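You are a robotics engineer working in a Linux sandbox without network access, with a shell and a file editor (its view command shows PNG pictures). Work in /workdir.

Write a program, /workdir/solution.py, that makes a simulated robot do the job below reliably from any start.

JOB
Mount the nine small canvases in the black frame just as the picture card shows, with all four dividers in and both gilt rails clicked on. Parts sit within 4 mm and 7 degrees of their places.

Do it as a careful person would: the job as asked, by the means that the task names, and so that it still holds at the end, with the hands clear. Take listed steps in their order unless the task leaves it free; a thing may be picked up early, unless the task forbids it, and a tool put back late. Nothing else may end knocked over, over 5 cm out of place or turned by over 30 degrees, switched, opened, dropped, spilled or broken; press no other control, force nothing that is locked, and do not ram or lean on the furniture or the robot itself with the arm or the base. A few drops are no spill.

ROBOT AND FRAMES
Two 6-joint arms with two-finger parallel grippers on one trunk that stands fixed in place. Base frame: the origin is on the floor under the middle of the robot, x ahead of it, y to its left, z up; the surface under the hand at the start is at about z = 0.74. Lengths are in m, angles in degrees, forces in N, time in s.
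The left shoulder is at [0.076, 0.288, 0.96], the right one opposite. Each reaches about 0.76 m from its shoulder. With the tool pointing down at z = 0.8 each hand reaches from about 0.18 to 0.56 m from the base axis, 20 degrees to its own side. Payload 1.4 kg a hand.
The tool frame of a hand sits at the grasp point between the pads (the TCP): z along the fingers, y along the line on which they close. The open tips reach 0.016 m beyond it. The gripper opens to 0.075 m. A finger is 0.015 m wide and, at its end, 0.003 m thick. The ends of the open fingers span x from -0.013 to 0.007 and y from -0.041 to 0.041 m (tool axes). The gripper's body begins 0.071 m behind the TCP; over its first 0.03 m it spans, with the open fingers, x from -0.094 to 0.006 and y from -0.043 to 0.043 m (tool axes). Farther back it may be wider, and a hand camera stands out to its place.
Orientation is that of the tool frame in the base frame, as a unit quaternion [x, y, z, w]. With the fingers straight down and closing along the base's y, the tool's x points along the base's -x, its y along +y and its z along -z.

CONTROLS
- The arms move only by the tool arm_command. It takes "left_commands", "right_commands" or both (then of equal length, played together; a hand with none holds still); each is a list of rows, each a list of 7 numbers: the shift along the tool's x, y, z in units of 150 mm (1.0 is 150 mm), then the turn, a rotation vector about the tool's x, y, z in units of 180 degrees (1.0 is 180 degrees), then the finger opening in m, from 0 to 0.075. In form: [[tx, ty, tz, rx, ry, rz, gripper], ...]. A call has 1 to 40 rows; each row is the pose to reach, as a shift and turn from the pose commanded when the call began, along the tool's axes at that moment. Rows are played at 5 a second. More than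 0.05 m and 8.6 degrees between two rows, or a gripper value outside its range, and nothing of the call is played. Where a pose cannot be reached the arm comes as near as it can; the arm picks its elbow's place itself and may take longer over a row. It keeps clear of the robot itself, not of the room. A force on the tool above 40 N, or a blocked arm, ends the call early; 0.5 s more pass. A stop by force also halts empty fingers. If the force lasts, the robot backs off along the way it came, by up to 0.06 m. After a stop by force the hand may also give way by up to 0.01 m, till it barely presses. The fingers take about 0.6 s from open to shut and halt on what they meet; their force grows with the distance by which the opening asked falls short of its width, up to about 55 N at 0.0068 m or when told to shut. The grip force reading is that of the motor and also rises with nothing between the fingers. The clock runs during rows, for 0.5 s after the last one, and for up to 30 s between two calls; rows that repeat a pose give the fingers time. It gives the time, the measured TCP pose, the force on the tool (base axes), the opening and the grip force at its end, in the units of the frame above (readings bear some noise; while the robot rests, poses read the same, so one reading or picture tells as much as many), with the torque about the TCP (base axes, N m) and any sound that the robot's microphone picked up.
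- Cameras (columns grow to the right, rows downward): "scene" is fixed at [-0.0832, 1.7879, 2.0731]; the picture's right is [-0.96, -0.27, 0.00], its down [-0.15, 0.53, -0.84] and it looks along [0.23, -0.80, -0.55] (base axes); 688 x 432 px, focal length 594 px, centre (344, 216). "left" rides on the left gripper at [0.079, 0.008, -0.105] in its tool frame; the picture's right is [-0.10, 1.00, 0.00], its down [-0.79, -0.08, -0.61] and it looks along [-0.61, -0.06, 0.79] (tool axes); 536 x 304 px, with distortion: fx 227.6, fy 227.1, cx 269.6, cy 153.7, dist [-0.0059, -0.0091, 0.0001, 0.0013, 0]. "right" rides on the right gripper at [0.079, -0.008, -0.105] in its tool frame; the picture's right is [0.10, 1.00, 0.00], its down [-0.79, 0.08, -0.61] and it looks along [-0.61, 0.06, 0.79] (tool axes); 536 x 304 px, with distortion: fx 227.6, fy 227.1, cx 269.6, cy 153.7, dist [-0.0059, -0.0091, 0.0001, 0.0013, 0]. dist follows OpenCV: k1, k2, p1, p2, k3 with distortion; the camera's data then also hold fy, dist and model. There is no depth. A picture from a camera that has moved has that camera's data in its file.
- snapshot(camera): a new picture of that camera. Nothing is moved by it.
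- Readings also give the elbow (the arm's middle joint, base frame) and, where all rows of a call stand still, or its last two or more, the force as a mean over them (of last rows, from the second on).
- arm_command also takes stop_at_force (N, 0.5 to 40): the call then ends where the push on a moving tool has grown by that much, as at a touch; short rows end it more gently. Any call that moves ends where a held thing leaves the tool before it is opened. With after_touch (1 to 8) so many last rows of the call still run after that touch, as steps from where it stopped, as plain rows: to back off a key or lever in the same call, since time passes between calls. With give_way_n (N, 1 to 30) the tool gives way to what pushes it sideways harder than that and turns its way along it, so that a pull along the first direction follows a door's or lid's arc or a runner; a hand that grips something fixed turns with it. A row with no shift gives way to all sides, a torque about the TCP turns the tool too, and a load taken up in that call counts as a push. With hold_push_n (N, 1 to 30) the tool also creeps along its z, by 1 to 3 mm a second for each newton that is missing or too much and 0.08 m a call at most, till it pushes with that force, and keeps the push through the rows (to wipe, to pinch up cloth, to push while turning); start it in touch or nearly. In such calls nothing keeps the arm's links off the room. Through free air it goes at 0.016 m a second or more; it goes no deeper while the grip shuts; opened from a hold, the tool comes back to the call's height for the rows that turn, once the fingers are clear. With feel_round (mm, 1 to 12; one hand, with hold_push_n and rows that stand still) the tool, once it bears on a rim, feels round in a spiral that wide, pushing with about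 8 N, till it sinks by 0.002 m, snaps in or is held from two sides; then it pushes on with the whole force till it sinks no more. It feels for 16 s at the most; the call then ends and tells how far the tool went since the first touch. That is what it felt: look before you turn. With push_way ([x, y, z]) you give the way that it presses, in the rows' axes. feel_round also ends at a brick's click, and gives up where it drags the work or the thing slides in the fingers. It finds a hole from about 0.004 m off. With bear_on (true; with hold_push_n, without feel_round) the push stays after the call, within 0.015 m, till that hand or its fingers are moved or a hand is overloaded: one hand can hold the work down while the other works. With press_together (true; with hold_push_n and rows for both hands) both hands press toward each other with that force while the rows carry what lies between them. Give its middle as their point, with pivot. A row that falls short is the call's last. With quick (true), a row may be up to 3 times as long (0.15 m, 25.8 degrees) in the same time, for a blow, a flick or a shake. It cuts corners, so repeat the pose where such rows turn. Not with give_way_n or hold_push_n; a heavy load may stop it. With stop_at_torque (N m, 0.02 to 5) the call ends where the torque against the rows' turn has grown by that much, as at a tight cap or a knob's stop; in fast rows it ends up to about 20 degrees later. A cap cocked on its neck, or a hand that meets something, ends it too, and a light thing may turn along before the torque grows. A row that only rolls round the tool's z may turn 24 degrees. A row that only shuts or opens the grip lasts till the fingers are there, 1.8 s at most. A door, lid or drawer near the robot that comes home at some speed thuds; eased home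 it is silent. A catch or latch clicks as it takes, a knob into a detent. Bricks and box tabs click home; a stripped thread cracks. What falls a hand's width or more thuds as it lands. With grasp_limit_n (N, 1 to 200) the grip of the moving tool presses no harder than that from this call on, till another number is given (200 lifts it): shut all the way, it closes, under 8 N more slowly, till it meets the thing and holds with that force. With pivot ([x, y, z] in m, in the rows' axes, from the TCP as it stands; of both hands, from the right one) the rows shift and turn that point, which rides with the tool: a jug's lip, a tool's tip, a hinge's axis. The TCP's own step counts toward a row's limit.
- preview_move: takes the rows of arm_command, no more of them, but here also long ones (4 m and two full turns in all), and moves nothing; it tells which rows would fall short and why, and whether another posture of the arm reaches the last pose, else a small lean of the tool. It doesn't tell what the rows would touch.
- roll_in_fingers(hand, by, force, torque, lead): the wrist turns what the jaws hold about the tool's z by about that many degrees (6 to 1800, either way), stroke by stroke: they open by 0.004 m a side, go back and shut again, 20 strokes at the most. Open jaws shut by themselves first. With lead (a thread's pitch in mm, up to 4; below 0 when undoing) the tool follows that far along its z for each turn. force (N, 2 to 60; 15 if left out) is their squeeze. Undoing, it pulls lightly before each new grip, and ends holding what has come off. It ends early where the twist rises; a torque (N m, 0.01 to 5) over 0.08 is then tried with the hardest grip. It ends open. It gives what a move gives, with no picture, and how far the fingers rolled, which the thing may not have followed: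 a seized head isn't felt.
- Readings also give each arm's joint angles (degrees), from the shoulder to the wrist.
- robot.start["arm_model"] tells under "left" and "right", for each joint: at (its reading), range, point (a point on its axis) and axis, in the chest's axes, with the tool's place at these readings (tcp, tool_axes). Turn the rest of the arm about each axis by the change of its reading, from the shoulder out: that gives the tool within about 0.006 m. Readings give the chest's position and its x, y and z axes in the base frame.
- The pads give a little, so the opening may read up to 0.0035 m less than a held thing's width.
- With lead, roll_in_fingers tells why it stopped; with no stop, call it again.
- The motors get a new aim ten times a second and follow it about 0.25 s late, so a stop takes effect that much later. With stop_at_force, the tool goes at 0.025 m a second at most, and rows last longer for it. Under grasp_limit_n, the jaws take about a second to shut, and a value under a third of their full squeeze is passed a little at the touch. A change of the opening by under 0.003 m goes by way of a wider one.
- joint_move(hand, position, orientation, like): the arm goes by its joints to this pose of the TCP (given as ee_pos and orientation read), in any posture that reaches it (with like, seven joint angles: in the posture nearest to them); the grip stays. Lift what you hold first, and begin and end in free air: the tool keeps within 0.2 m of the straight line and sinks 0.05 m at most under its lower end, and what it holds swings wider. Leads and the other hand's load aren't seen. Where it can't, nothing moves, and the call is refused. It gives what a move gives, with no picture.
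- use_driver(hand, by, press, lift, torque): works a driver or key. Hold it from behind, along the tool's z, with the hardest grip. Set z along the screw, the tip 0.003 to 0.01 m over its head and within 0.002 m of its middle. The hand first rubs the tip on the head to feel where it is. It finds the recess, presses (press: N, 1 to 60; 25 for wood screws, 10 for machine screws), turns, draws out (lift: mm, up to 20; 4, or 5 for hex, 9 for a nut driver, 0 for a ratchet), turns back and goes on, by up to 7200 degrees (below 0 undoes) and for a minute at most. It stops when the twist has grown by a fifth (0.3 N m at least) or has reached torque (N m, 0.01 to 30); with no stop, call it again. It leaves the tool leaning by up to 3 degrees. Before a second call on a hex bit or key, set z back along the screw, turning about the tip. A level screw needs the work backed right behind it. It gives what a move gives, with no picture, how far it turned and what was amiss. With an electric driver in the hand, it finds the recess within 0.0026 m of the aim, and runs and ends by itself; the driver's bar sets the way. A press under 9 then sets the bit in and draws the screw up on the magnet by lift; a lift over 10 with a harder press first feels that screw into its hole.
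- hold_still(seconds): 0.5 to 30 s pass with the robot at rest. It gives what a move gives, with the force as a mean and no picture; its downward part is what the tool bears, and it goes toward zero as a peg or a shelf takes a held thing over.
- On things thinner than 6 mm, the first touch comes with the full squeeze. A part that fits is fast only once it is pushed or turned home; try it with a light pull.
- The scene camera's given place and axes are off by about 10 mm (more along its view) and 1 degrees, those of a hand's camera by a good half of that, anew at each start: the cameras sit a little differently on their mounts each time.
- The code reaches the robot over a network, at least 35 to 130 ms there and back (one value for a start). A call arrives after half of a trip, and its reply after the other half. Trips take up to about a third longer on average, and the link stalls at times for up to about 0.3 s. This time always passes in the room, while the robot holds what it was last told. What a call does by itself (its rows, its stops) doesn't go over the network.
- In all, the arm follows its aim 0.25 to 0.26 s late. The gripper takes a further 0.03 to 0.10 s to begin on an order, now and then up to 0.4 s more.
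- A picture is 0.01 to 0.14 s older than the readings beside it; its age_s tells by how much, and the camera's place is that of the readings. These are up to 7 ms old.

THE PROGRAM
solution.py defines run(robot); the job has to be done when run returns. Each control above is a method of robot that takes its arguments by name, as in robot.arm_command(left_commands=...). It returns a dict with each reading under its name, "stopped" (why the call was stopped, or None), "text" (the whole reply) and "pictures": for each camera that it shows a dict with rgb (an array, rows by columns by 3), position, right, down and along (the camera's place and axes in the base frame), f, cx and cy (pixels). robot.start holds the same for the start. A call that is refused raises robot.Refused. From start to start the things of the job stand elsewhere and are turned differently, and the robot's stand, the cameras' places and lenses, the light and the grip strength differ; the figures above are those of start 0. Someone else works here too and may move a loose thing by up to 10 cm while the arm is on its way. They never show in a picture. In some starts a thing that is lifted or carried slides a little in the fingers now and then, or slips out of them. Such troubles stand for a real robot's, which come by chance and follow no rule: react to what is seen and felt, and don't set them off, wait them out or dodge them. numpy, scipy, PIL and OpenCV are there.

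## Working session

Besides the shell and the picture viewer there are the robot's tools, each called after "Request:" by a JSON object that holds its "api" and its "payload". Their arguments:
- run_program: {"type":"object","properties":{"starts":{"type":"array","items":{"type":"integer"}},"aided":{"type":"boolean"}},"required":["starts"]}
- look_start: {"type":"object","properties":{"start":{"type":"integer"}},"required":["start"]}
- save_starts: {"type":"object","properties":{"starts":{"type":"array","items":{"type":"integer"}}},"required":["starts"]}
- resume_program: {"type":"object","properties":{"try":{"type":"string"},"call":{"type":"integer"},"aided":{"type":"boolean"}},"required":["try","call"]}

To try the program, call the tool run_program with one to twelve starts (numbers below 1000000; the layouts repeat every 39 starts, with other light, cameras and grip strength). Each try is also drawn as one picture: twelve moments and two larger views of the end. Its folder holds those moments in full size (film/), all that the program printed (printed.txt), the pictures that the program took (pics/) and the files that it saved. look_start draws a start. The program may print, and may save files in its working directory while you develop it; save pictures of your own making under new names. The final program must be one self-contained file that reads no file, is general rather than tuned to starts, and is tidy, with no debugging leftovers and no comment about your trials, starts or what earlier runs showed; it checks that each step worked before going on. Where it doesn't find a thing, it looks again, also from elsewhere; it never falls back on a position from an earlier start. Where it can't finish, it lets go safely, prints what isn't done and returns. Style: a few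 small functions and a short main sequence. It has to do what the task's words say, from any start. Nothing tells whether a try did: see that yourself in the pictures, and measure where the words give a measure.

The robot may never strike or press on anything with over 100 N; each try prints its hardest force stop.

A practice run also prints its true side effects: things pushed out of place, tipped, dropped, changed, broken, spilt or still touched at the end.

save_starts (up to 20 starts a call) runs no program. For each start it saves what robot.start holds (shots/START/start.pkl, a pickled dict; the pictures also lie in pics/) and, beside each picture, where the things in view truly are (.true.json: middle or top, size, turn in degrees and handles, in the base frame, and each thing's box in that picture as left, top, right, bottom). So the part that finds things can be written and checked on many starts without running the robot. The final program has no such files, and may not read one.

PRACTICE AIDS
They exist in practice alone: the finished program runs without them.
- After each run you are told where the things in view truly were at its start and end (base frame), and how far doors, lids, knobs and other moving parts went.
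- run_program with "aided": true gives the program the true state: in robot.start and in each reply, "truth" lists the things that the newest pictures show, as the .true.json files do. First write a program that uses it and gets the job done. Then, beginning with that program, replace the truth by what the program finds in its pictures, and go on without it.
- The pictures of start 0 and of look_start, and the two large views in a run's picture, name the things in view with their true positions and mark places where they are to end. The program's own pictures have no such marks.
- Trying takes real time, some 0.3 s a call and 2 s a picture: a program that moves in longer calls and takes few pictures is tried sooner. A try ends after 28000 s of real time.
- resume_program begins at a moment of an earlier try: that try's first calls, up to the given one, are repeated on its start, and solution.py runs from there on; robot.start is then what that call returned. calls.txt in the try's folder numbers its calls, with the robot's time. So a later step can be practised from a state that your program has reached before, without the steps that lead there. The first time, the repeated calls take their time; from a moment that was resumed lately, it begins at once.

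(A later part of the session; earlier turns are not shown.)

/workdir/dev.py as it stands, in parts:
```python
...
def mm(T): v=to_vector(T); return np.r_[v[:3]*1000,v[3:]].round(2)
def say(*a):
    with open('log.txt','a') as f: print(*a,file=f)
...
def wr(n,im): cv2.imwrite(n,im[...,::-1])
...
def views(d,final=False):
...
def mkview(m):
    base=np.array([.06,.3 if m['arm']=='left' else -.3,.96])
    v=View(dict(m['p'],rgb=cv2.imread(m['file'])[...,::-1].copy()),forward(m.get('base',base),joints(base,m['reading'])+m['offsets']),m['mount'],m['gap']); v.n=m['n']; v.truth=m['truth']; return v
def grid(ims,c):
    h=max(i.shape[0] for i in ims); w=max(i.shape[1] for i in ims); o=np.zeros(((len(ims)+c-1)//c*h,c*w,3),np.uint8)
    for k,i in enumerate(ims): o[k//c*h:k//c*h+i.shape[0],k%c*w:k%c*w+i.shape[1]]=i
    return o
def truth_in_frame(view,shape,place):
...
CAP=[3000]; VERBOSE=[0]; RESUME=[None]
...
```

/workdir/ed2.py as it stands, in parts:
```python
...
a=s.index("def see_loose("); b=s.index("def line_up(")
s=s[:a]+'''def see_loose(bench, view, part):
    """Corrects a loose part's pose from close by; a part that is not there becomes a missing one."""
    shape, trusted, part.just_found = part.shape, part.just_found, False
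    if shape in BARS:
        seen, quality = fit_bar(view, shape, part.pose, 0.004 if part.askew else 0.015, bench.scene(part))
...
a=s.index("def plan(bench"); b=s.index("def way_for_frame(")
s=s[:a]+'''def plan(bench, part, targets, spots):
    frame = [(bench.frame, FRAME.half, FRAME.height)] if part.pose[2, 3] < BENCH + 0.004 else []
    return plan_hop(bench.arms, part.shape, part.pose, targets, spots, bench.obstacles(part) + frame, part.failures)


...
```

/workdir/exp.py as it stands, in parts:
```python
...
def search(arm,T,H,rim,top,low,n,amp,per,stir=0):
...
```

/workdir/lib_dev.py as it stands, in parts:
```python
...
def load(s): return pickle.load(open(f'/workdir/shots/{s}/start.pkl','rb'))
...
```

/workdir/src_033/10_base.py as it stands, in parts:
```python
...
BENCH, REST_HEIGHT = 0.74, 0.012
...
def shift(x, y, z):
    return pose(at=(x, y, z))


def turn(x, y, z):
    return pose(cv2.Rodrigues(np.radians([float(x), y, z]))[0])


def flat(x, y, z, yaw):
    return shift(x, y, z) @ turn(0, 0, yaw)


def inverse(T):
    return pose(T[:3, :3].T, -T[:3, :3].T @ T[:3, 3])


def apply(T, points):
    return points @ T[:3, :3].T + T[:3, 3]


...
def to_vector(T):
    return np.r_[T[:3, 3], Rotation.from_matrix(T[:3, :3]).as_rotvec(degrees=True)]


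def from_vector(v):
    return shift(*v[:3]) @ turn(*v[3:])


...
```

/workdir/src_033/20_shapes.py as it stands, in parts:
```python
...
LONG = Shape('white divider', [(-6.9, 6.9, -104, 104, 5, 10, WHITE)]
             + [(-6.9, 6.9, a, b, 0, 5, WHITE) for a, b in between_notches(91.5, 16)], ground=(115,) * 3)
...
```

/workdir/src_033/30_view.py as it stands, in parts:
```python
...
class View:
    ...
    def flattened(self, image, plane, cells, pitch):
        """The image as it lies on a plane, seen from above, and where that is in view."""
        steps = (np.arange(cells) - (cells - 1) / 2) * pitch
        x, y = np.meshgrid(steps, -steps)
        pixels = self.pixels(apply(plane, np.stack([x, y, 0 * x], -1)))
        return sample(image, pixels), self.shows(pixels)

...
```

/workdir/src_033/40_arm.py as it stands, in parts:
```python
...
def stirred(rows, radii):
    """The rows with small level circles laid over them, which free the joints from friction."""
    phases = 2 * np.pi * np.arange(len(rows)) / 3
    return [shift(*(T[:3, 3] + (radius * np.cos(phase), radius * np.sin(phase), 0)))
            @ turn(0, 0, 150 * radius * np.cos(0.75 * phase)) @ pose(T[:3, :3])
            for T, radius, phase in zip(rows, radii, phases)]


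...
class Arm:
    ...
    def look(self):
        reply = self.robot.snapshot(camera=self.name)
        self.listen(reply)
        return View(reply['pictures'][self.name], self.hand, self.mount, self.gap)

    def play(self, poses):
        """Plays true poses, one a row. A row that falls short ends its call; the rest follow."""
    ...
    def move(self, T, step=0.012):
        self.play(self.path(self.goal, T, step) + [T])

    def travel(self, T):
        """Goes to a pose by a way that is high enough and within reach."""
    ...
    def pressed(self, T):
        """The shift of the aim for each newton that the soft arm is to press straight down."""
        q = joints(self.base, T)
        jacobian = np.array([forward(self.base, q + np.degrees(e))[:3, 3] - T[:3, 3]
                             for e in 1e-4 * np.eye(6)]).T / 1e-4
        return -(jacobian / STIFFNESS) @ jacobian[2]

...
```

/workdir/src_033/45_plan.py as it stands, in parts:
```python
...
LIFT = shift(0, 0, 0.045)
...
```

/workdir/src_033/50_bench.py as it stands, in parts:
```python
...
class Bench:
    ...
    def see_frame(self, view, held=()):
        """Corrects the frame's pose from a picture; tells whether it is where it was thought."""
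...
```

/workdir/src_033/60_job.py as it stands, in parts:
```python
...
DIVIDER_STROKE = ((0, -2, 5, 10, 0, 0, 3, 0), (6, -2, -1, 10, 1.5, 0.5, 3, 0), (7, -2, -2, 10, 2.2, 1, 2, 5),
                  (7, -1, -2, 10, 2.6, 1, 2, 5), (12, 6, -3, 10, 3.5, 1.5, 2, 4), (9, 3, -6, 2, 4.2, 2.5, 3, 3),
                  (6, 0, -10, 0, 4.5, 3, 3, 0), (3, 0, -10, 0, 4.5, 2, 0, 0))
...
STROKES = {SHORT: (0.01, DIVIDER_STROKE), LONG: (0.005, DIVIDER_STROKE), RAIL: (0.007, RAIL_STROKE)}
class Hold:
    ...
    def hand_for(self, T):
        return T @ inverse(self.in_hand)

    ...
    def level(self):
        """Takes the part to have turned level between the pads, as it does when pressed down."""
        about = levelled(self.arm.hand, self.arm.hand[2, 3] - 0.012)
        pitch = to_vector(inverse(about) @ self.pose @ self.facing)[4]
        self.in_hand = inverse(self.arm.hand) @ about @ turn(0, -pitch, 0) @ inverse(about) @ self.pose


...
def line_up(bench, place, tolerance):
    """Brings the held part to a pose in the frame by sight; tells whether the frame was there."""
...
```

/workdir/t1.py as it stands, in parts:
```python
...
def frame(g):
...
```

```bash
cd /workdir && python3 - <<'E'
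exec(open('dev.py').read())
J=json.load(open('shots/4/pics/000_scene.true.json')); T=J if isinstance(J,list) else J.get('things',J)
print([t for t in T if 'rest' in t['name']])
ys=[]
for s in range(39):
    J=json.load(open('shots/%d/pics/000_scene.true.json'%s)); T=J if isinstance(J,list) else J.get('things',J)
    D=sorted([t for t in T if t['name'] in('short divider','long divider')],key=lambda t:-t['centre'][1])
    ys.append((D[0]['yaw'],*np.mean([d['centre'] for d in D],0)[:2].round(2)))
print(np.array(ys).T)
# top views of sun starts
ims=[]
for s in (8,11,15,17,19):
    V=views('runs/033_start%d'%s); vs=[mkview(m) for m in V if m['tag']=='survey']
    acc=0;n=0; sat=0
    for v in vs:
        top,sh=v.flattened(v.picture['rgb'].astype(np.float32),flat(.5,0,BENCH,-90),500,.0024)
        w=sh/np.maximum(np.hypot(*(np.indices((500,500))-np.array([250-(v.camera[0,3]-.5)/.0024,250-v.camera[1,3]/.0024])[:,None,None])),60)**4
        acc=acc+top*w[...,None]; n=n+w; sat=sat+(sh&(top.min(2)>235))
    im=(acc/(n[...,None]+1e-30)).astype(np.uint8); im[(sat>0)&(np.indices((500,500)).sum(0)%4==0)]=(255,0,0)
    ims.append(im[130:430]); r=vs[0].picture['rgb']; print(s,[np.percentile(v.picture['rgb'].min(2),99.5) for v in vs])
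wr('v/a.png',grid(ims,3))
E
```

```text
[{'name': 'divider rest', 'centre': [0.324, 0.267, 0.746], 'size': [0.17, 0.14, 0.012], 'yaw': -80.0, 'tilt': 0, 'foot_top_z': [0.74, 0.752], 'box': [290, 252, 362, 313]}]
[[ -90.    -90.    -95.    -96.    -80.    -83.    -89.    -92.    -90.    -90.    -91.    -93.   -114.    -90.    -89.    -88.    -91.    -94.    -90.    -90.    -91.    -91.    -99.    -91.
   -93.    -87.   -106.    -92.    -94.    -91.    -90.    -90.    -97.    -90.    -95.    -89.    -94.    -88.    -93.  ]
 [   0.47    0.44    0.48    0.51    0.32    0.42    0.37    0.38    0.44    0.49    0.43    0.44    0.52    0.44    0.53    0.4     0.48    0.35    0.46    0.44    0.46    0.47    0.42    0.38
     0.47    0.34    0.47    0.49    0.53    0.46    0.54    0.47    0.45    0.44    0.45    0.51    0.46    0.37    0.44]
 [   0.21    0.1     0.25    0.1     0.27    0.19    0.28    0.2     0.3     0.2     0.3     0.24    0.18    0.25    0.15    0.11    0.26    0.15    0.19    0.3     0.2     0.21    0.1     0.15
     0.25    0.2     0.27    0.2     0.25    0.11    0.15    0.26    0.25    0.25    0.15    0.24    0.1     0.14    0.15]]
8 [np.float64(233.0), np.float64(183.0), np.float64(180.0), np.float64(212.0), np.float64(237.0), np.float64(240.0), np.float64(243.0), np.float64(205.0), np.float64(169.0), np.float64(187.0), np.float64(155.0), np.float64(229.0)]
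11 [np.float64(225.0), np.float64(239.0), np.float64(235.0), np.float64(255.0), np.float64(241.0), np.float64(235.0), np.float64(253.0), np.float64(235.0), np.float64(197.0), np.float64(187.0), np.float64(189.0), np.float64(229.0)]
15 [np.float64(216.0), np.float64(227.0), np.float64(213.0), np.float64(176.0), np.float64(214.0), np.float64(221.0), np.float64(220.0), np.float64(200.0), np.float64(208.0), np.float64(190.0), np.float64(199.0), np.float64(226.0)]
17 [np.float64(245.0), np.float64(254.0), np.float64(241.0), np.float64(249.0), np.float64(230.0), np.float64(229.0), np.float64(255.0), np.float64(244.0), np.float64(168.0), np.float64(172.0), np.float64(157.0), np.float64(254.0)]
19 [np.float64(227.0), np.float64(193.0), np.float64(227.0), np.float64(227.0), np.float64(244.0), np.float64(248.0), np.float64(233.0), np.float64(202.0), np.float64(149.0), np.float64(182.0), np.float64(180.0), np.float64(144.0)]
```

View /workdir/v/a.png

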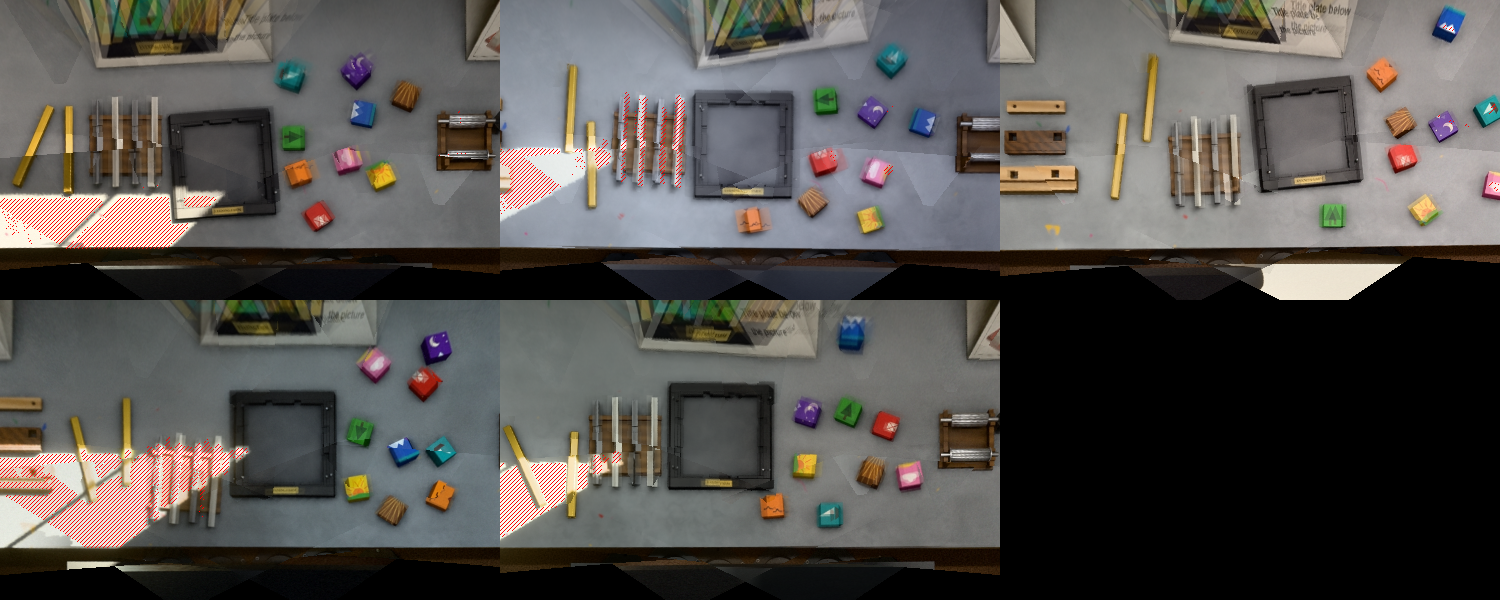

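```bash
cd /workdir && grep -v "  seen \|settle\|found .* canvas" runs/033_start8/log.txt | cut -c1-170 | head -90; cat runs/033_start8/printed.txt
```

```text
   TEXT left left hand out of reach, approached as far as the arm can: row 7 (row 7: the arm would meet the robot's body; short by 0.023 m and 2.0 degrees)
    anchor left [0. 0. 0. 0. 0. 0.]
    anchored [-0.09 -0.24  0.18  0.03  0.01  0.11]
   TEXT left left hand out of reach, approached as far as the arm can: row 1 (row 1: the arm would meet the robot's body; short by 0.02 m and 2.0 degrees)
    anchor left [0. 0. 0. 0. 0. 0.]
    anchored [-0.1   0.19  0.05  0.    0.    0.  ]
calibrate left 8 0.58 [ 0.   -0.02 -0.42  2.79  0.83 -4.57] [392.24  64.01 740.     0.     0.   -85.9 ]
calibrate right 8 0.76 [ 0.    0.16  0.09  0.69  1.01 -2.36] [388.05  68.34 740.     0.     0.   -85.91]
card [0.89 0.95 0.83 0.93 0.9  0.94 0.84 0.96 0.74] [-0.17  0.22 -0.01 -0.03  0.01 -0.04  0.24 -0.14  0.66]
  found white divider [433.2  316.77 752.29   0.06   0.08  90.05] 1.15 
  found white divider [433.49 229.08 752.11   0.    -0.    90.04] 1.13 
  found grey divider [434.31 362.96 750.99   0.39   0.23  90.2 ] 1.11 
  found grey divider [434.04 273.48 751.     0.36   0.35  90.26] 1.10 
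  found gilt rail [431.07 515.   737.5    0.85  -1.18  66.  ] 0.99 
  found gilt rail [423.13 431.77 737.54   1.04  -0.59  89.98] 0.97 
CHECKPOINT 79 grey divider
126 PLAN grey divider 0.0 left side -90 lean 0 [434. 273. 751.  90.] [386. 101. 746.  94.] True 
    loose 0.94 [ 1.23 -3.41 -1.02 -0.55  0.45 -0.04] ends 0.83 T(3 -1 2 tilt 0/0) n 36
    dip 1.39 shown 1.00
    at 0.28 [ 1.5   0.05  1.1  -0.32 -0.19  0.07] T(3 1 2 tilt 0/0) n 37
    gap 12.7
    held 0.76 [-2.5  -0.16  0.    0.01 -0.05 -0.08] T(1 4 2 tilt 1/0) n 38
    frame 0.91 [ 4.77  4.07  0.16  0.1  -0.16  0.11]
    held 0.66 [ 0.15  0.05 -0.02 -0.01 -0.02  0.1 ] T(-0 5 1 tilt 0/0) n 39
   line up 0 [ 0.83  2.93 31.05  0.22 -9.93  0.02]
    frame 0.78 [-0.35  0.06 -0.27  0.01  0.07  0.01]
    held 0.56 [ 0.    0.03  0.03  0.   -0.01  0.01] T(-1 5 2 tilt 10/10) n 40
   line up 1 [-0.15  0.11 -0.96  0.33  0.   -0.14]
    frame 0.82 [-0.32 -0.61 -1.14  0.01  0.13 -0.2 ]
   stroke 0 [ 1.32  1.65  6.68 -1.03  0.13 -0.36] [] TRUE(2 -0 z 0..10 yaw -1) n 41
    frame 0.84 [-0.45  0.83  1.46  0.02 -0.08 -0.01]
    held 0.49 [ 0.61  0.01 -0.01  0.    0.03 -0.05] T(-0 5 -1 tilt 9/9) n 42
   line up 0 [ 1.31  1.79  2.25  0.72 -1.05 -0.16]
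    frame 0.82 [-0.19  0.43 -0.22 -0.07 -0.05  0.13]
    held 0.48 [-0.01 -0.12 -0.02  0.    0.01 -0.1 ] T(-1 4 0 tilt 10/10) n 43
   line up 1 [-0.27  0.84 -0.38  0.21  0.05 -0.36]
    frame 0.85 [ 0.17 -0.66 -0.33 -0.08  0.04 -0.04]
    held 0.51 [-0.05  0.14 -0.02  0.    0.03  0.13] T(-0 4 -0 tilt 10/10) n 44
   line up 2 [ 0.39 -0.17  0.05  0.23  0.06  0.25]
    frame 0.78 [-0.77 -1.52 -0.66  0.27  0.17  0.36]
   stroke 1 [ 1.47  1.59  6.86 -1.03  0.27 -0.7 ] [] TRUE(2 -0 z 0..10 yaw -1) n 45
   set down [-0.38 -2.62 -0.53 -0.64 -0.79  0.22]
CHECKPOINT 114 grey divider
230 PLAN grey divider 0.8 left side -90 lean 0 [296. 297. 740.   5.] [388.  99. 745.  94.] True 
    loose 0.33 [ 0.67 -0.06 -2.45 -0.02  0.03 -0.37] ends 0.78 T(2 3 2 tilt 0/0) n 46
    frame 0.90 [ 0.86  1.04  0.78 -0.57 -0.36 -0.  ]
  found white divider [434.63 234.54 752.65   0.05   0.05  90.32] 1.15 
  found white divider [392.35 321.53 752.71  -0.08  -0.09  90.39] 0.89 
  found grey divider [435.65 365.13 751.33  -0.06  -0.19  90.17] 1.03 
END cpu 56 calls 201
Stopped: a grey divider is not found
Not mounted: grey divider, grey divider, white divider, white divider, moon canvas, cloud canvas, bird canvas, mountain canvas, sun canvas, barn canvas, lake canvas, tree canvas, field canvas, gilt rail, gilt rail
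```

```bash
cd /workdir && for r in 033 026 023; do echo run $r; grep -h -A0 "stroke [0-9]" runs/${r}_*/log.txt | awk '{print $2}' | sort | uniq -c; done; grep -B0 "stroke [12]" runs/033_*/log.txt runs/026_*/log.txt | cut -c1-170
```

```text
run 033
    177 
    159 0
     17 1
      2 2
run 026
     91 
     89 0
      2 1
      1 2
run 023
     76 
     70 0
      7 1
runs/033_start11/log.txt:   stroke 1 [ 1.47 -0.06  0.19 -0.56 -0.2   0.19] [] TRUE(-0 -1 z 0..0 yaw 0) n 46
--
runs/033_start11/log.txt:   stroke 1 [ 2.7   3.69 12.77  1.26  0.04  0.68] [] TRUE(21 3 z 18..23 yaw -2) n 153
--
runs/033_start11/log.txt:   stroke 2 [-2.5  -0.19  1.15  0.51  0.13  0.83] [] TRUE(15 -1 z 7..11 yaw -1) n 158
--
runs/033_start11/log.txt:   stroke 1 [ 1.57 -2.06 10.7  -2.2   0.44 -0.36] [] TRUE(-3 -4 z 7..7 yaw -1) n 201
--
runs/033_start11/log.txt:   stroke 2 [ 1.83 -2.32 11.64 -1.82  0.19 -0.33] [] TRUE(-2 -5 z 7..7 yaw 0) n 206
--
runs/033_start13/log.txt:   stroke 1 [ 1.8   1.18  7.35 -1.31 -0.19 -1.14] [] TRUE(2 -0 z 1..10 yaw 0) n 72
--
runs/033_start13/log.txt:   stroke 1 [ 1.88 -1.04 -0.39 -0.82 -0.37 -0.38] [] TRUE(-0 -1 z 0..0 yaw 0) n 84
--
runs/033_start13/log.txt:   stroke 1 [ 1.84 -0.69 -0.29 -0.22 -0.33 -0.15] [] TRUE(-0 -1 z 0..0 yaw 0) n 97
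--
runs/033_start13/log.txt:   stroke 1 [ 0.2   0.22 -0.1   0.69 -0.17 -0.04] [] TRUE(-0 -0 z 0..1 yaw 0) n 111
--
runs/033_start13/log.txt:   stroke 1 [ 0.64  1.7  -1.16 -0.71 -0.17  0.23] [] TRUE(0 2 z 0..1 yaw 0) n 147
--
runs/033_start14/log.txt:   stroke 1 [ 1.22  1.03  7.37 -1.28 -0.02 -0.7 ] [] TRUE(2 -1 z 0..10 yaw -1) n 50
--
runs/033_start14/log.txt:   stroke 1 [ 1.54  1.98  7.48 -1.63  0.11 -0.58] [] TRUE(2 -1 z 0..10 yaw -1) n 61
--
runs/033_start15/log.txt:   stroke 1 [ 1.72 -2.12  7.17  0.37 -0.03  0.66] [] TRUE(1 1 z 0..10 yaw 1) n 77
--
runs/033_start19/log.txt:   stroke 1 [ 0.89  1.24  8.15 -0.84  0.14 -0.09] [] TRUE(1 0 z 1..10 yaw 0) n 61
--
runs/033_start19/log.txt:   stroke 1 [ 1.67  1.42  7.08 -0.87 -0.07 -0.43] [] TRUE(-2 1 z 0..10 yaw 0) n 71
--
runs/033_start19/log.txt:   stroke 1 [ 1.99 -0.2  -0.98 -0.7  -0.12  0.38] [] TRUE(-0 -1 z 0..0 yaw 0) n 91
--
runs/033_start22/log.txt:   stroke 1 [ 2.11  0.04 -0.24  0.33 -0.09 -0.59] [] TRUE(1 -1 z 0..1 yaw 0) n 46
--
runs/033_start22/log.txt:   stroke 1 [ 1.89 -0.12 -0.02  0.58 -0.34 -0.43] [] TRUE(-1 1 z 0..1 yaw 0) n 64
--
runs/033_start8/log.txt:   stroke 1 [ 1.47  1.59  6.86 -1.03  0.27 -0.7 ] [] TRUE(2 -0 z 0..10 yaw -1) n 45
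--
runs/026_start2/log.txt:   stroke 1 [ 3.63 -2.74 10.45 -1.82 -0.2   0.06] [] TRUE(-3 -5 z 7..7 yaw -1) n 205
--
runs/026_start2/log.txt:   stroke 2 [-1.69 -0.59  3.26 -1.36  0.02 -0.22] ['snap'] TRUE(-1 0 z 0..0 yaw -1) n 210
--
runs/026_start29/log.txt:   stroke 1 [ 0.68 -0.41  0.51  1.18  0.01 -0.18] [] TRUE(-0 1 z 0..1 yaw -1) n 84
```

```bash
cd /workdir && cat > t40.py <<'E'
import glob,re,sys
import numpy as np
for d in sorted(sum((glob.glob('runs/'+p+'_start*') for p in sys.argv[1:]),[])):
    plan=None
    try: L=open(d+'/log.txt').read().split('\n')
    except: continue
    for l in L:
        if ' PLAN ' in l: plan=l; held=[]
        if 'held' in l: h=re.search(r'held (\S+).*T\((.*?)\)',l); held=h and h.groups()
        if 'line up' in l: lu=l[l.index('['):]
        if 'stroke' in l and 'divider' in plan:
            m=re.search(r'PLAN (\w+) divider (\S+) (\w+) side (\S+) lean (\S+) \[(.*?)\] \[(.*?)\]',plan); t=np.array(m[7].split(),float)
            base=np.array([60,300 if m[3]=='left' else -300]); r=t[:2]-base
            v=np.array(l[l.index('[')+1:l.index(']')].split(),float)
            face=(t[3]+float(m[4])+180)%360-180; sw=np.degrees(np.arctan2(r[1],r[0]))
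            print(d[5:].ljust(12),m[1].ljust(5),m[3].ljust(5),'lean',m[5].rjust(2),'r %3.0f face %4.0f rel %4.0f'%(np.hypot(*r),face,face-sw),'try',l.split()[1],'FAIL' if v[2]>(4.5 if m[1]=='grey' else 2.25) else ' ok ',v[[0,1,2,5]].round(1),re.search('TRUE.*\)',l)[0] if 'TRUE(' in l else '')
E
python3 t40.py 033 026
```

```text
026_start1   grey  left  lean  8 r 512 face    0 rel   50 try 0  ok  [ 1.  -0.1  0.3  0.2] TRUE(0 -1 z 0..0 yaw 0)
026_start1   grey  right lean  0 r 367 face   -1 rel  -24 try 0  ok  [ 1.5 -0.4 -0.2 -0.6] TRUE(-0 1 z 0..0 yaw 0)
026_start1   white left  lean  8 r 520 face  -90 rel  -36 try 0  ok  [-0.1 -0.3  0.4 -0.3] TRUE(0 0 z 0..0 yaw -1)
026_start1   white left  lean 16 r 560 face  -89 rel  -40 try 0  ok  [-0.1  0.6  0.2  0.1] TRUE(-0 0 z 0..0 yaw 0)
026_start2   grey  left  lean  0 r 431 face   -1 rel   38 try 0  ok  [ 1.2 -0.2 -0.6  0.3] TRUE(0 -0 z 0..0 yaw 0)
026_start2   grey  left  lean  0 r 473 face   -2 rel   42 try 0  ok  [1.5 0.2 1.2 0.5] TRUE(0 -1 z 0..0 yaw 0)
026_start2   white left  lean  0 r 426 face  -93 rel  -49 try 0  ok  [-0.  -0.   1.7 -0.4] TRUE(-0 -0 z 0..0 yaw 0)
026_start2   white left  lean  0 r 478 face  -93 rel  -54 try 0  ok  [ 1.2 -0.2  0.   0. ] TRUE(0 -1 z 0..0 yaw 0)
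026_start29  grey  left  lean  0 r 501 face   -2 rel   47 try 0  ok  [ 1.1 -0.5  0.4 -0. ] TRUE(-1 -1 z 0..1 yaw 0)
026_start29  grey  left  lean 16 r 558 face   -2 rel   51 try 0  ok  [ 6.4 -0.2  2.1  0.1] TRUE(0 -8 z 0..11 yaw 1)
026_start29  grey  right lean  0 r 369 face   -2 rel  -28 try 0  ok  [ 1.3 -0.3  0.7 -0.4] TRUE(1 -0 z 0..0 yaw 0)
026_start29  white left  lean  0 r 508 face  -92 rel  -39 try 0 FAIL [ 3.6 -0.3  5.5  0.2] TRUE(-1 -4 z 4..6 yaw 1)
026_start29  white left  lean  0 r 508 face  -92 rel  -39 try 1  ok  [ 0.7 -0.4  0.5 -0.2] TRUE(-0 1 z 0..1 yaw -1)
026_start29  white left  lean  8 r 550 face  -92 rel  -44 try 0  ok  [-0.1  0.   1.5  0.2] TRUE(-1 -0 z 0..1 yaw 0)
026_start3   grey  left  lean  8 r 529 face   -1 rel   51 try 0  ok  [ 1.2 -0.4  0.5  0. ] TRUE(0 -1 z 0..1 yaw 0)
026_start3   grey  right lean  0 r 352 face    0 rel  -18 try 0  ok  [ 5.1 -2.6  0.3 -0.5] TRUE(3 16 z 0..11 yaw 0)
026_start3   grey  right lean  0 r 351 face   -1 rel  -21 try 0  ok  [ 1.5 -0.1 -0.3 -0.7] TRUE(-1 1 z 0..2 yaw 0)
026_start3   white left  lean  8 r 540 face  -90 rel  -34 try 0  ok  [ 0.7 -1.  -1.6 -0.1] TRUE(0 -1 z 0..0 yaw 0)
026_start3   white left  lean 16 r 578 face  -90 rel  -39 try 0 FAIL [ 9.   0.2  5.3 -0.3] TRUE(-0 -9 z 5..5 yaw 0)
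026_start3   white right lean  8 r 393 face   91 rel   70 try 0  ok  [ 1.4  0.2 -0.5 -0.2] TRUE(-1 1 z 0..4 yaw 0)
026_start4   grey  left  lean  0 r 449 face   -4 rel   31 try 0  ok  [1.5 0.  0.1 0.4] TRUE(-1 -2 z 0..0 yaw 0)
026_start4   grey  left  lean  0 r 486 face   -4 rel   38 try 0  ok  [ 1.5 -0.6 -0.9 -0. ] TRUE(-1 -2 z 0..0 yaw 1)
026_start4   white left  lean  0 r 438 face  -95 rel  -54 try 0  ok  [ 0.3 -0.1  0.6 -0. ] TRUE(-0 -0 z 0..0 yaw 0)
026_start4   white left  lean  0 r 494 face  -94 rel  -58 try 0  ok  [ 0.8 -0.6 -2.4  0. ] TRUE(-1 -1 z 0..7 yaw 0)
026_start5   grey  left  lean  0 r 444 face   -1 rel   45 try 0  ok  [ 1.3 -0.  -0.3  0.2] TRUE(0 -1 z 0..1 yaw 0)
026_start5   grey  left  lean  0 r 498 face   -3 rel   49 try 0  ok  [ 1.3 -0.7 -0.4 -0.3] TRUE(0 -1 z 0..1 yaw 0)
026_start5   white left  lean  0 r 450 face  -93 rel  -40 try 0  ok  [-0.  -0.   0.7 -0.1] TRUE(0 -1 z 0..1 yaw 0)
026_start5   white left  lean  0 r 495 face  -92 rel  -45 try 0  ok  [ 0.3 -0.4  0.4  0. ] TRUE(0 -1 z 0..0 yaw 0)
033_start11  grey  left  lean  0 r 450 face   -1 rel   32 try 0 FAIL [ 0.7  2.4  7.3 -0.5] TRUE(2 -1 z 0..10 yaw -1)
033_start11  grey  left  lean  0 r 450 face   -1 rel   32 try 1  ok  [ 1.5 -0.1  0.2  0.2] TRUE(-0 -1 z 0..0 yaw 0)
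033_start11  grey  left  lean  0 r 494 face   -1 rel   39 try 0  ok  [ 1.2 -0.6 -1.1 -0. ] TRUE(0 -1 z 0..0 yaw 0)
033_start11  white left  lean  0 r 446 face  -91 rel  -52 try 0  ok  [-0.   0.1  0.3 -0.1] TRUE(0 0 z 0..0 yaw 0)
033_start11  white left  lean  0 r 500 face  -90 rel  -55 try 0  ok  [ 0.3  0.  -0.   0.1] TRUE(0 -0 z 0..0 yaw 0)
033_start13  grey  left  lean  0 r 458 face    1 rel   45 try 0 FAIL [ 1.4  0.7  7.  -0.8] TRUE(1 -1 z 0..10 yaw 0)
033_start13  grey  left  lean  0 r 458 face    1 rel   45 try 1 FAIL [ 1.8  1.2  7.4 -1.1] TRUE(2 -0 z 1..10 yaw 0)
033_start13  grey  left  lean  0 r 465 face    1 rel   45 try 0 FAIL [ 1.3  0.7  7.  -0.8] TRUE(1 -1 z 0..10 yaw -1)
033_start13  grey  left  lean  0 r 465 face    1 rel   45 try 1  ok  [ 1.9 -1.  -0.4 -0.4] TRUE(-0 -1 z 0..0 yaw 0)
033_start13  grey  left  lean  0 r 418 face    2 rel   38 try 0 FAIL [ 1.2  0.2  7.4 -1. ] TRUE(2 -1 z 0..10 yaw 0)
033_start13  grey  left  lean  0 r 418 face    2 rel   38 try 1  ok  [ 1.8 -0.7 -0.3 -0.2] TRUE(-0 -1 z 0..0 yaw 0)
033_start13  white left  lean  0 r 414 face  -87 rel  -45 try 0 FAIL [ 0.3 -1.1  3.8  0.1] TRUE(-1 -1 z 0..5 yaw 1)
033_start13  white left  lean  0 r 414 face  -87 rel  -45 try 1  ok  [ 0.2  0.2 -0.1 -0. ] TRUE(-0 -0 z 0..1 yaw 0)
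033_start13  white left  lean  0 r 462 face  -87 rel  -51 try 0  ok  [ 0.7  0.1 -0.7  0.2] TRUE(0 -1 z 0..1 yaw 0)
033_start14  grey  left  lean  0 r 501 face    1 rel   47 try 0 FAIL [ 1.   1.1  7.  -0.6] TRUE(2 -1 z 0..10 yaw 0)
033_start14  grey  left  lean  0 r 501 face    1 rel   47 try 1 FAIL [ 1.2  1.   7.4 -0.7] TRUE(2 -1 z 0..10 yaw -1)
033_start14  grey  left  lean  0 r 496 face    1 rel   47 try 0 FAIL [ 1.1  1.2  7.2 -0.8] TRUE(1 -1 z 0..10 yaw 0)
033_start14  grey  left  lean  0 r 496 face    1 rel   47 try 1 FAIL [ 1.5  2.   7.5 -0.6] TRUE(2 -1 z 0..10 yaw -1)
033_start14  grey  left  lean  8 r 495 face    2 rel   47 try 0  ok  [ 0.8 -0.3 -0.2  0.1] TRUE(-0 -2 z 0..0 yaw 0)
033_start14  grey  left  lean 16 r 543 face    2 rel   52 try 0  ok  [ 0.  -0.6  0.2 -0.1] TRUE(-0 -0 z 0..0 yaw 0)
033_start14  white left  lean  8 r 494 face  -88 rel  -38 try 0  ok  [-0.2 -0.4 -0.3 -0. ] TRUE(-0 -0 z 0..1 yaw 0)
033_start14  white left  lean  8 r 536 face  -88 rel  -44 try 0  ok  [0.1 0.  0.3 0.2] TRUE(0 0 z 0..1 yaw 0)
033_start15  grey  right lean  0 r 387 face    4 rel  -27 try 0  ok  [ 1.   0.2  0.5 -0.4] TRUE(1 -1 z 0..1 yaw 0)
033_start15  grey  right lean 16 r 363 face    5 rel  -17 try 0  ok  [ 0.5 -7.8  3.8 -0.2] TRUE(-9 9 z 4..10 yaw 0)
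033_start15  grey  right lean  0 r 359 face    5 rel  -15 try 0 FAIL [ 1.  -2.1  7.3  0.6] TRUE(2 1 z 0..10 yaw 1)
033_start15  grey  right lean  0 r 359 face    5 rel  -15 try 1 FAIL [ 1.7 -2.1  7.2  0.7] TRUE(1 1 z 0..10 yaw 1)
033_start15  grey  right lean  0 r 361 face    4 rel  -18 try 0  ok  [ 1.1  0.1  0.6 -0.2] TRUE(0 2 z 0..1 yaw 0)
033_start15  white right lean  0 r 342 face   94 rel   66 try 0  ok  [ 0.9  0.2 -0.6  0. ] TRUE(-0 -1 z 0..3 yaw 0)
033_start15  white right lean  8 r 401 face   94 rel   70 try 0  ok  [ 1.4  0.2  1.6 -0.3] TRUE(1 -1 z 0..5 yaw 0)
033_start19  grey  left  lean  0 r 402 face   -1 rel   34 try 0 FAIL [-0.9  2.4  8.2 -0.2] TRUE(2 2 z 0..10 yaw 0)
033_start19  grey  left  lean  0 r 402 face   -1 rel   34 try 1 FAIL [ 0.9  1.2  8.2 -0.1] TRUE(1 0 z 1..10 yaw 0)
033_start19  grey  left  lean  0 r 411 face   -4 rel   32 try 0 FAIL [ 1.3  1.1  7.  -0.7] TRUE(-1 1 z 0..10 yaw -1)
033_start19  grey  left  lean  0 r 411 face   -4 rel   32 try 1 FAIL [ 1.7  1.4  7.1 -0.4] TRUE(-2 1 z 0..10 yaw 0)
033_start19  grey  left  lean  0 r 409 face   -3 rel   32 try 0  ok  [ 1.1 -0.4  0.3  0.1] TRUE(-0 1 z 0..1 yaw 0)
033_start19  grey  left  lean  0 r 448 face   -3 rel   39 try 0 FAIL [ 1.4  0.7  6.7 -0.4] TRUE(1 -1 z 0..10 yaw 0)
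033_start19  grey  left  lean  0 r 448 face   -3 rel   39 try 1  ok  [ 2.  -0.2 -1.   0.4] TRUE(-0 -1 z 0..0 yaw 0)
033_start19  white left  lean  0 r 401 face  -93 rel  -52 try 0  ok  [-0.  -0.  -0.7 -0.3] TRUE(-0 -1 z 0..0 yaw 0)
033_start19  white left  lean  0 r 455 face  -92 rel  -56 try 0  ok  [0.3 0.1 0.2 0.2] TRUE(0 -1 z 0..0 yaw 0)
033_start22  grey  right lean  8 r 397 face   -1 rel  -30 try 0 FAIL [ 1.7 -1.5  6.8  0.4] TRUE(-2 -0 z 0..10 yaw 1)
033_start22  grey  right lean  8 r 397 face   -1 rel  -30 try 1  ok  [ 2.1  0.  -0.2 -0.6] TRUE(1 -1 z 0..1 yaw 0)
033_start22  grey  right lean  0 r 358 face    0 rel  -18 try 0 FAIL [ 1.6 -2.3  6.3  0.5] TRUE(2 0 z 0..10 yaw 1)
033_start22  grey  right lean  0 r 358 face    0 rel  -18 try 1  ok  [ 1.9 -0.1 -0.  -0.4] TRUE(-1 1 z 0..1 yaw 0)
033_start22  white right lean  0 r 349 face   90 rel   64 try 0  ok  [ 1.4 -0.5 -1.5 -0.4] TRUE(0 0 z 0..1 yaw 1)
033_start22  white right lean 16 r 412 face   90 rel   68 try 0  ok  [ 1.3 -0.3  0.5 -0.2] TRUE(-0 -0 z 0..3 yaw 0)
033_start30  grey  left  lean  0 r 500 face  -89 rel  -38 try 0  ok  [ 1.4 -0.4 -0.4 -0.3] TRUE(-0 -0 z 0..1 yaw 0)
033_start30  grey  left  lean  8 r 553 face  -87 rel  -41 try 0  ok  [ 1.1  0.3 -0.7  0. ] TRUE(-0 -1 z 0..0 yaw 0)
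033_start30  white left  lean  8 r 507 face    3 rel   50 try 0  ok  [-0.7 -0.3  2.   0.1] TRUE(-0 -1 z 0..0 yaw 0)
033_start30  white left  lean 16 r 555 face    2 rel   53 try 0  ok  [-0.5 -0.8  1.2 -0.2] TRUE(-1 0 z 0..0 yaw 0)
033_start37  grey  left  lean  0 r 476 face    0 rel   47 try 0  ok  [ 1.4 -0.2 -1.1  0.2] TRUE(0 -1 z 0..0 yaw 0)
033_start37  grey  left  lean  8 r 530 face    0 rel   51 try 0  ok  [ 1.1 -0.8 -0.6 -0.1] TRUE(0 -1 z 0..0 yaw 0)
033_start37  white right lean  0 r 372 face   90 rel   53 try 0  ok  [ 0.6 -0.6 -0.4 -0.1] TRUE(-1 -1 z 0..1 yaw 0)
033_start37  white left  lean  8 r 518 face  -90 rel  -44 try 0  ok  [ 0.8  0.2 -0.5  0.3] TRUE(-0 0 z 0..0 yaw 0)
033_start5   grey  left  lean  0 r 443 face   -1 rel   45 try 0  ok  [ 0.8 -0.1 -0.2  0.2] TRUE(0 -1 z 0..0 yaw 0)
033_start5   grey  left  lean  0 r 498 face   -2 rel   50 try 0  ok  [ 1.8 -0.  -0.4  0.1] TRUE(0 -1 z 0..0 yaw 0)
033_start5   white left  lean  0 r 450 face  -93 rel  -41 try 0  ok  [ 0.3  0.2  0.2 -0.4] TRUE(-0 -0 z 0..0 yaw 0)
033_start5   white left  lean  0 r 494 face  -92 rel  -45 try 0  ok  [1.2 0.  0.6 0.2] TRUE(0 -1 z 0..0 yaw 0)
033_start6   grey  left  lean  0 r 437 face  -99 rel  -51 try 0  ok  [ 1.1  0.2 -0.3  0. ] TRUE(1 -2 z 0..1 yaw 0)
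033_start6   grey  left  lean  8 r 492 face -100 rel  -58 try 0  ok  [ 1.2  0.3 -0.6  0.2] TRUE(-0 -1 z 0..0 yaw 0)
033_start6   white left  lean  0 r 445 face   -9 rel   32 try 0  ok  [ 0.4 -0.2 -0.   0.1] TRUE(1 -0 z 0..0 yaw 1)
033_start6   white left  lean  8 r 481 face  -10 rel   37 try 0  ok  [ 0.5  0.1  0.6 -0.1] TRUE(1 -1 z 0..0 yaw 0)
033_start8   grey  left  lean  0 r 382 face    4 rel   35 try 0 FAIL [ 1.3  1.6  6.7 -0.4] TRUE(2 -0 z 0..10 yaw -1)
033_start8   grey  left  lean  0 r 382 face    4 rel   35 try 1 FAIL [ 1.5  1.6  6.9 -0.7] TRUE(2 -0 z 0..10 yaw -1)/workdir/t40.py:16: SyntaxWarning: invalid escape sequence '\)'
  print(d[5:].ljust(12),m[1].ljust(5),m[3].ljust(5),'lean',m[5].rjust(2),'r %3.0f face %4.0f rel %4.0f'%(np.hypot(*r),face,face-sw),'try',l.split()[1],'FAIL' if v[2]>(4.5 if m[1]=='grey' else 2.25) else ' ok ',v[[0,1,2,5]].round(1),re.search('TRUE.*\)',l)[0] if 'TRUE(' in l else '')
```

```bash
cd /workdir && for s in 14 8 19 13 15 22 11; do echo $s $(grep -m3 -A1 CHECKPOINT runs/033_start$s/log.txt | grep -v '^--' | cut -c1-110 | tr '\n' '|'); done
cat > exp_s.py <<'E'
exec(open('/workdir/dev.py').read())
CAP[0]=1e9
OLD=DIVIDER_STROKE
TWO=((0, -2, 5, 10, 0, 0, 3, 0), (6, -2, -1, 10, 1.5, 0.5, 3, 0), (7, -2, -2, 10, 2.2, 1, 2, 5),
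     (5, -1, -2, 10, 2.6, 1, 2, 5), (10, 5, -3, 10, 3.2, 1.5, 2, 4), (9, -3, -4, 9, 2.6, 2.5, 2, 3),
     (10, 5, -5, 8, 2.6, 2.5, 2, 3), (9, 2, -7, 2, 3.6, 2.5, 3, 3), (6, 0, -10, 0, 4.5, 3, 3, 0), (3, 0, -10, 0, 4.5, 2, 0, 0))
FLAT=((0, -2, 5, 10, 0, 0, 3, 0), (6, -2, -1, 10, 1.0, 1, 3, 0), (7, -2, -2, 10, 1.5, 2, 2, 5),
     (7, -1, -3, 10, 1.8, 2.5, 2, 5), (12, 6, -4, 10, 2.5, 2.5, 2, 4), (9, 3, -7, 2, 4, 2.5, 3, 3),
     (6, 0, -10, 0, 4.5, 3, 3, 0), (3, 0, -10, 0, 4.5, 2, 0, 0))
VARIANTS=dict(old=OLD,two=TWO,flat=FLAT); N=[4]; JIT=[1.0]
def trial(bench,place,keys,rng):
    hold,arm=bench.hold,bench.hold.arm; rim=STROKES[hold.shape][0]
    rows = np.concatenate([np.linspace(a[1:], b[1:], b[0] + 1)[:-1] for a, b in zip(keys, keys[1:])])
    wall = np.sign(apply(inverse(bench.frame @ place @ hold.facing), arm.base)[1])
    pivot = shift((inverse(hold.in_hand @ hold.facing))[0, 3], wall * hold.shape.half[0], 0.005 * (hold.shape is LONG))
    j=rng.uniform(-1,1,5)*[1.5,1,1,.5,.3]*JIT[0]
    J=shift(*j[:3]/1000)@turn(0,j[3],j[4])
    way = [place @ hold.facing @ J @ shift(sweep / 1000 * np.sin(k * 0.9), wall * across / 1000, max(rim + height / 1000, 0))
           @ pivot @ turn(-wall * roll, pitch, 0) @ inverse(pivot) @ inverse(hold.facing)
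           for k, (across, height, roll, pitch, _, _, sweep) in enumerate(rows)]
    line_up(bench, way[0], 0.0007); F0=bench.frame
    give = arm.pressed(arm.hand)
    hands = [shift(*push * give) @ hold.hand_for(bench.frame @ T) for T, push in zip(way, rows[:, 4])]
    arm.play(stirred(hands, rows[:, 5] / 1000))
    hold.level(); view = arm.look(); bench.see_frame(view, [(hold.shape, hold.pose)])
    miss = to_vector(inverse(bench.frame @ place @ hold.facing) @ hold.pose @ hold.facing)
    out=(j.round(1),mm(from_vector(miss))[[0,1,2,5]].round(1),truth_in_frame(view,hold.shape,place),'frame',mm(inverse(F0)@bench.frame)[[0,1,5]].round(1))
    arm.move(hold.hand_for(shift(0,0,.012)@bench.frame@place),.004); arm.move(hold.hand_for(shift(0,0,.025)@bench.frame@place))
    return out
def insert(bench,place):
    hold=bench.hold; hold.arm.travel(hold.hand_for(LIFT @ bench.frame @ place))
    for k in range(N[0]):
        for name,keys in VARIANTS.items():
            say('EXP',name.ljust(5),*trial(bench,place,keys,np.random.default_rng(k)))
    raise SystemExit
_r2=run
def run(robot):
    try: _r2(robot)
    except SystemExit: pass
E
cat > solution.py <<'E'
exec(open('/workdir/exp_s.py').read())
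RESUME[0]='033_start8/state_79.pkl'
E
```

```text
14 CHECKPOINT 90 grey divider|169 PLAN grey divider 1.0 left side -90 lean 0 [530. 129. 750. 90.] [411. -58. 746. 91.] True |CHECKPOINT 137 grey divider|298 PLAN grey divider 0.1 left side -90 lean 0 [356. 138. 740. -29.] [407. -55. 745. 91.] True |CHECKPOINT 182 grey divider|416 PLAN grey divider 0.3 left side -90 lean 8 [385. 179. 740. -13.] [407. -53. 745. 92.] True |
8 CHECKPOINT 79 grey divider|126 PLAN grey divider 0.0 left side -90 lean 0 [434. 273. 751. 90.] [386. 101. 746. 94.] True |CHECKPOINT 114 grey divider|230 PLAN grey divider 0.8 left side -90 lean 0 [296. 297. 740. 5.] [388. 99. 745. 94.] True |
19 CHECKPOINT 93 bird canvas|172 PLAN bird canvas 0.0 right side -90 lean 0 [285. -57. 734. 94.] [ 296. -260. 740. 90.] False |CHECKPOINT 114 grey divider|223 PLAN grey divider 0.9 left side -90 lean 0 [431. 279. 750. 90.] [390. 70. 745. 89.] True |CHECKPOINT 168 grey divider|367 PLAN grey divider 0.8 left side 90 lean 0 [295. 299. 740. -3.] [394. 60. 746. -94.] True |
13 CHECKPOINT 138 grey divider|240 PLAN grey divider 0.0 left side -90 lean 0 [435. 231. 751. 90.] [391. -16. 746. 91.] True |CHECKPOINT 168 grey divider|321 PLAN grey divider 0.0 left side -90 lean 0 [382. 381. 740. 106.] [396. -21. 747. 91.] True |CHECKPOINT 210 grey divider|422 PLAN grey divider 0.1 left side -90 lean 0 [435. 319. 751. 90.] [396. 52. 746. 92.] True |
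15 CHECKPOINT 76 tree canvas|118 PLAN tree canvas 0.7 right side 90 lean 0 [ 267. -196. 736. -91.] [ 324. -340. 740. -84.] False |CHECKPOINT 96 grey divider|173 PLAN grey divider 1.5 right side -90 lean 0 [391. 83. 749. 92.] [390. -98. 745. 94.] True |CHECKPOINT 124 grey divider|238 PLAN grey divider 4.7 right side -90 lean 16 [388. 172. 750. 92.] [ 397. -165. 746. 95.] True |
22 CHECKPOINT 81 grey divider|123 PLAN grey divider 0.0 right side -90 lean 0 [408. 71. 751. 81.] [ 408. -109. 746. 89.] True |CHECKPOINT 83 grey divider|141 PLAN grey divider 0.3 right side -90 lean 8 [422. 79. 754. 81.] [ 408. -109. 746. 89.] True |CHECKPOINT 119 grey divider|223 PLAN grey divider 2.6 left side -90 lean 0 [428. 153. 751. 81.] [ 296. -143. 756. -0.] False |
11 CHECKPOINT 76 grey divider|121 PLAN grey divider 0.6 left side -90 lean 0 [441. 214. 750. 86.] [437. 55. 746. 89.] True |CHECKPOINT 117 grey divider|238 PLAN grey divider 0.8 left side -90 lean 0 [446. 302. 750. 86.] [437. -19. 745. 89.] True |CHECKPOINT 138 white divider|284 PLAN white divider 0.0 left side -90 lean 0 [438. 170. 751. 86.] [405. 18. 746. -1.] True |
```

Request:
{"api": "resume_program", "payload": {"try": "033_start8", "call": 79, "aided": true}}

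```text
start 8: the program ran to its end; ended at 1614 s after 577 calls; force stops 0; side effects: none; picture: runs/034_start8/film.png
truly, at the start (base frame, m): floater frame middle [0.392, 0.069, 0.751], turned -86.0 degrees; short divider middle [0.438, 0.366, 0.757], turned -90.0 degrees; long divider middle [0.438, 0.322, 0.757], turned -90.0 degrees; short divider middle [0.438, 0.278, 0.757], turned -90.0 degrees; long divider middle [0.438, 0.234, 0.757], turned -90.0 degrees; moon canvas middle [0.607, -0.253, 0.751], turned -135.0 degrees; cloud canvas middle [0.402, -0.229, 0.751], turned 14.0 degrees; bird canvas middle [0.371, -0.114, 0.751], turned -70.0 degrees; mountain canvas middle [0.51, -0.27, 0.751], turned -12.0 degrees; sun canvas middle [0.364, -0.312, 0.751], turned 113.0 degrees; barn canvas middle [0.271, -0.162, 0.751], turned -56.0 degrees; lake canvas middle [0.596, -0.099, 0.751], turned 161.0 degrees; tree canvas middle [0.453, -0.103, 0.751], turned -179.0 degrees; field canvas middle [0.551, -0.37, 0.751], turned -114.0 degrees; gilt rail middle [0.426, 0.434, 0.747], turned -90.0 degrees; gilt rail middle [0.434, 0.516, 0.747], turned -114.0 degrees
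truly, at the end (base frame, m): floater frame middle [0.409, 0.123, 0.751], turned -85.0 degrees; short divider middle [0.422, 0.4, 0.757], turned -84.0 degrees; long divider middle [0.427, 0.356, 0.757], turned -84.0 degrees; long divider middle [0.292, 0.388, 0.745], turned -177.0 degrees; moon canvas middle [0.607, -0.253, 0.751], turned -135.0 degrees; cloud canvas middle [0.402, -0.229, 0.751], turned 14.0 degrees; bird canvas middle [0.371, -0.114, 0.751], turned -70.0 degrees; mountain canvas middle [0.51, -0.27, 0.751], turned -12.0 degrees; sun canvas middle [0.364, -0.312, 0.751], turned 113.0 degrees; barn canvas middle [0.271, -0.162, 0.751], turned -56.0 degrees; tree canvas middle [0.453, -0.103, 0.751], turned -179.0 degrees; field canvas middle [0.551, -0.37, 0.751], turned -114.0 degrees; gilt rail middle [0.426, 0.435, 0.747], turned -90.0 degrees; gilt rail middle [0.434, 0.516, 0.747], turned -114.0 degrees; rimmed roller middle [0.41, -0.51, 0.767], turned -90.0 degrees; roller cradle middle [0.448, -0.51, 0.754], turned -90.0 degrees
Trouble: the left arm does not reach there
Trouble: the left arm does not reach there
Stopped: a white divider is not found
Not mounted: grey divider, grey divider, white divider, white divider, moon canvas, cloud canvas, bird canvas, mountain canvas, sun canvas, barn canvas, lake canvas, tree canvas, field canvas, gilt rail, gilt rail
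```

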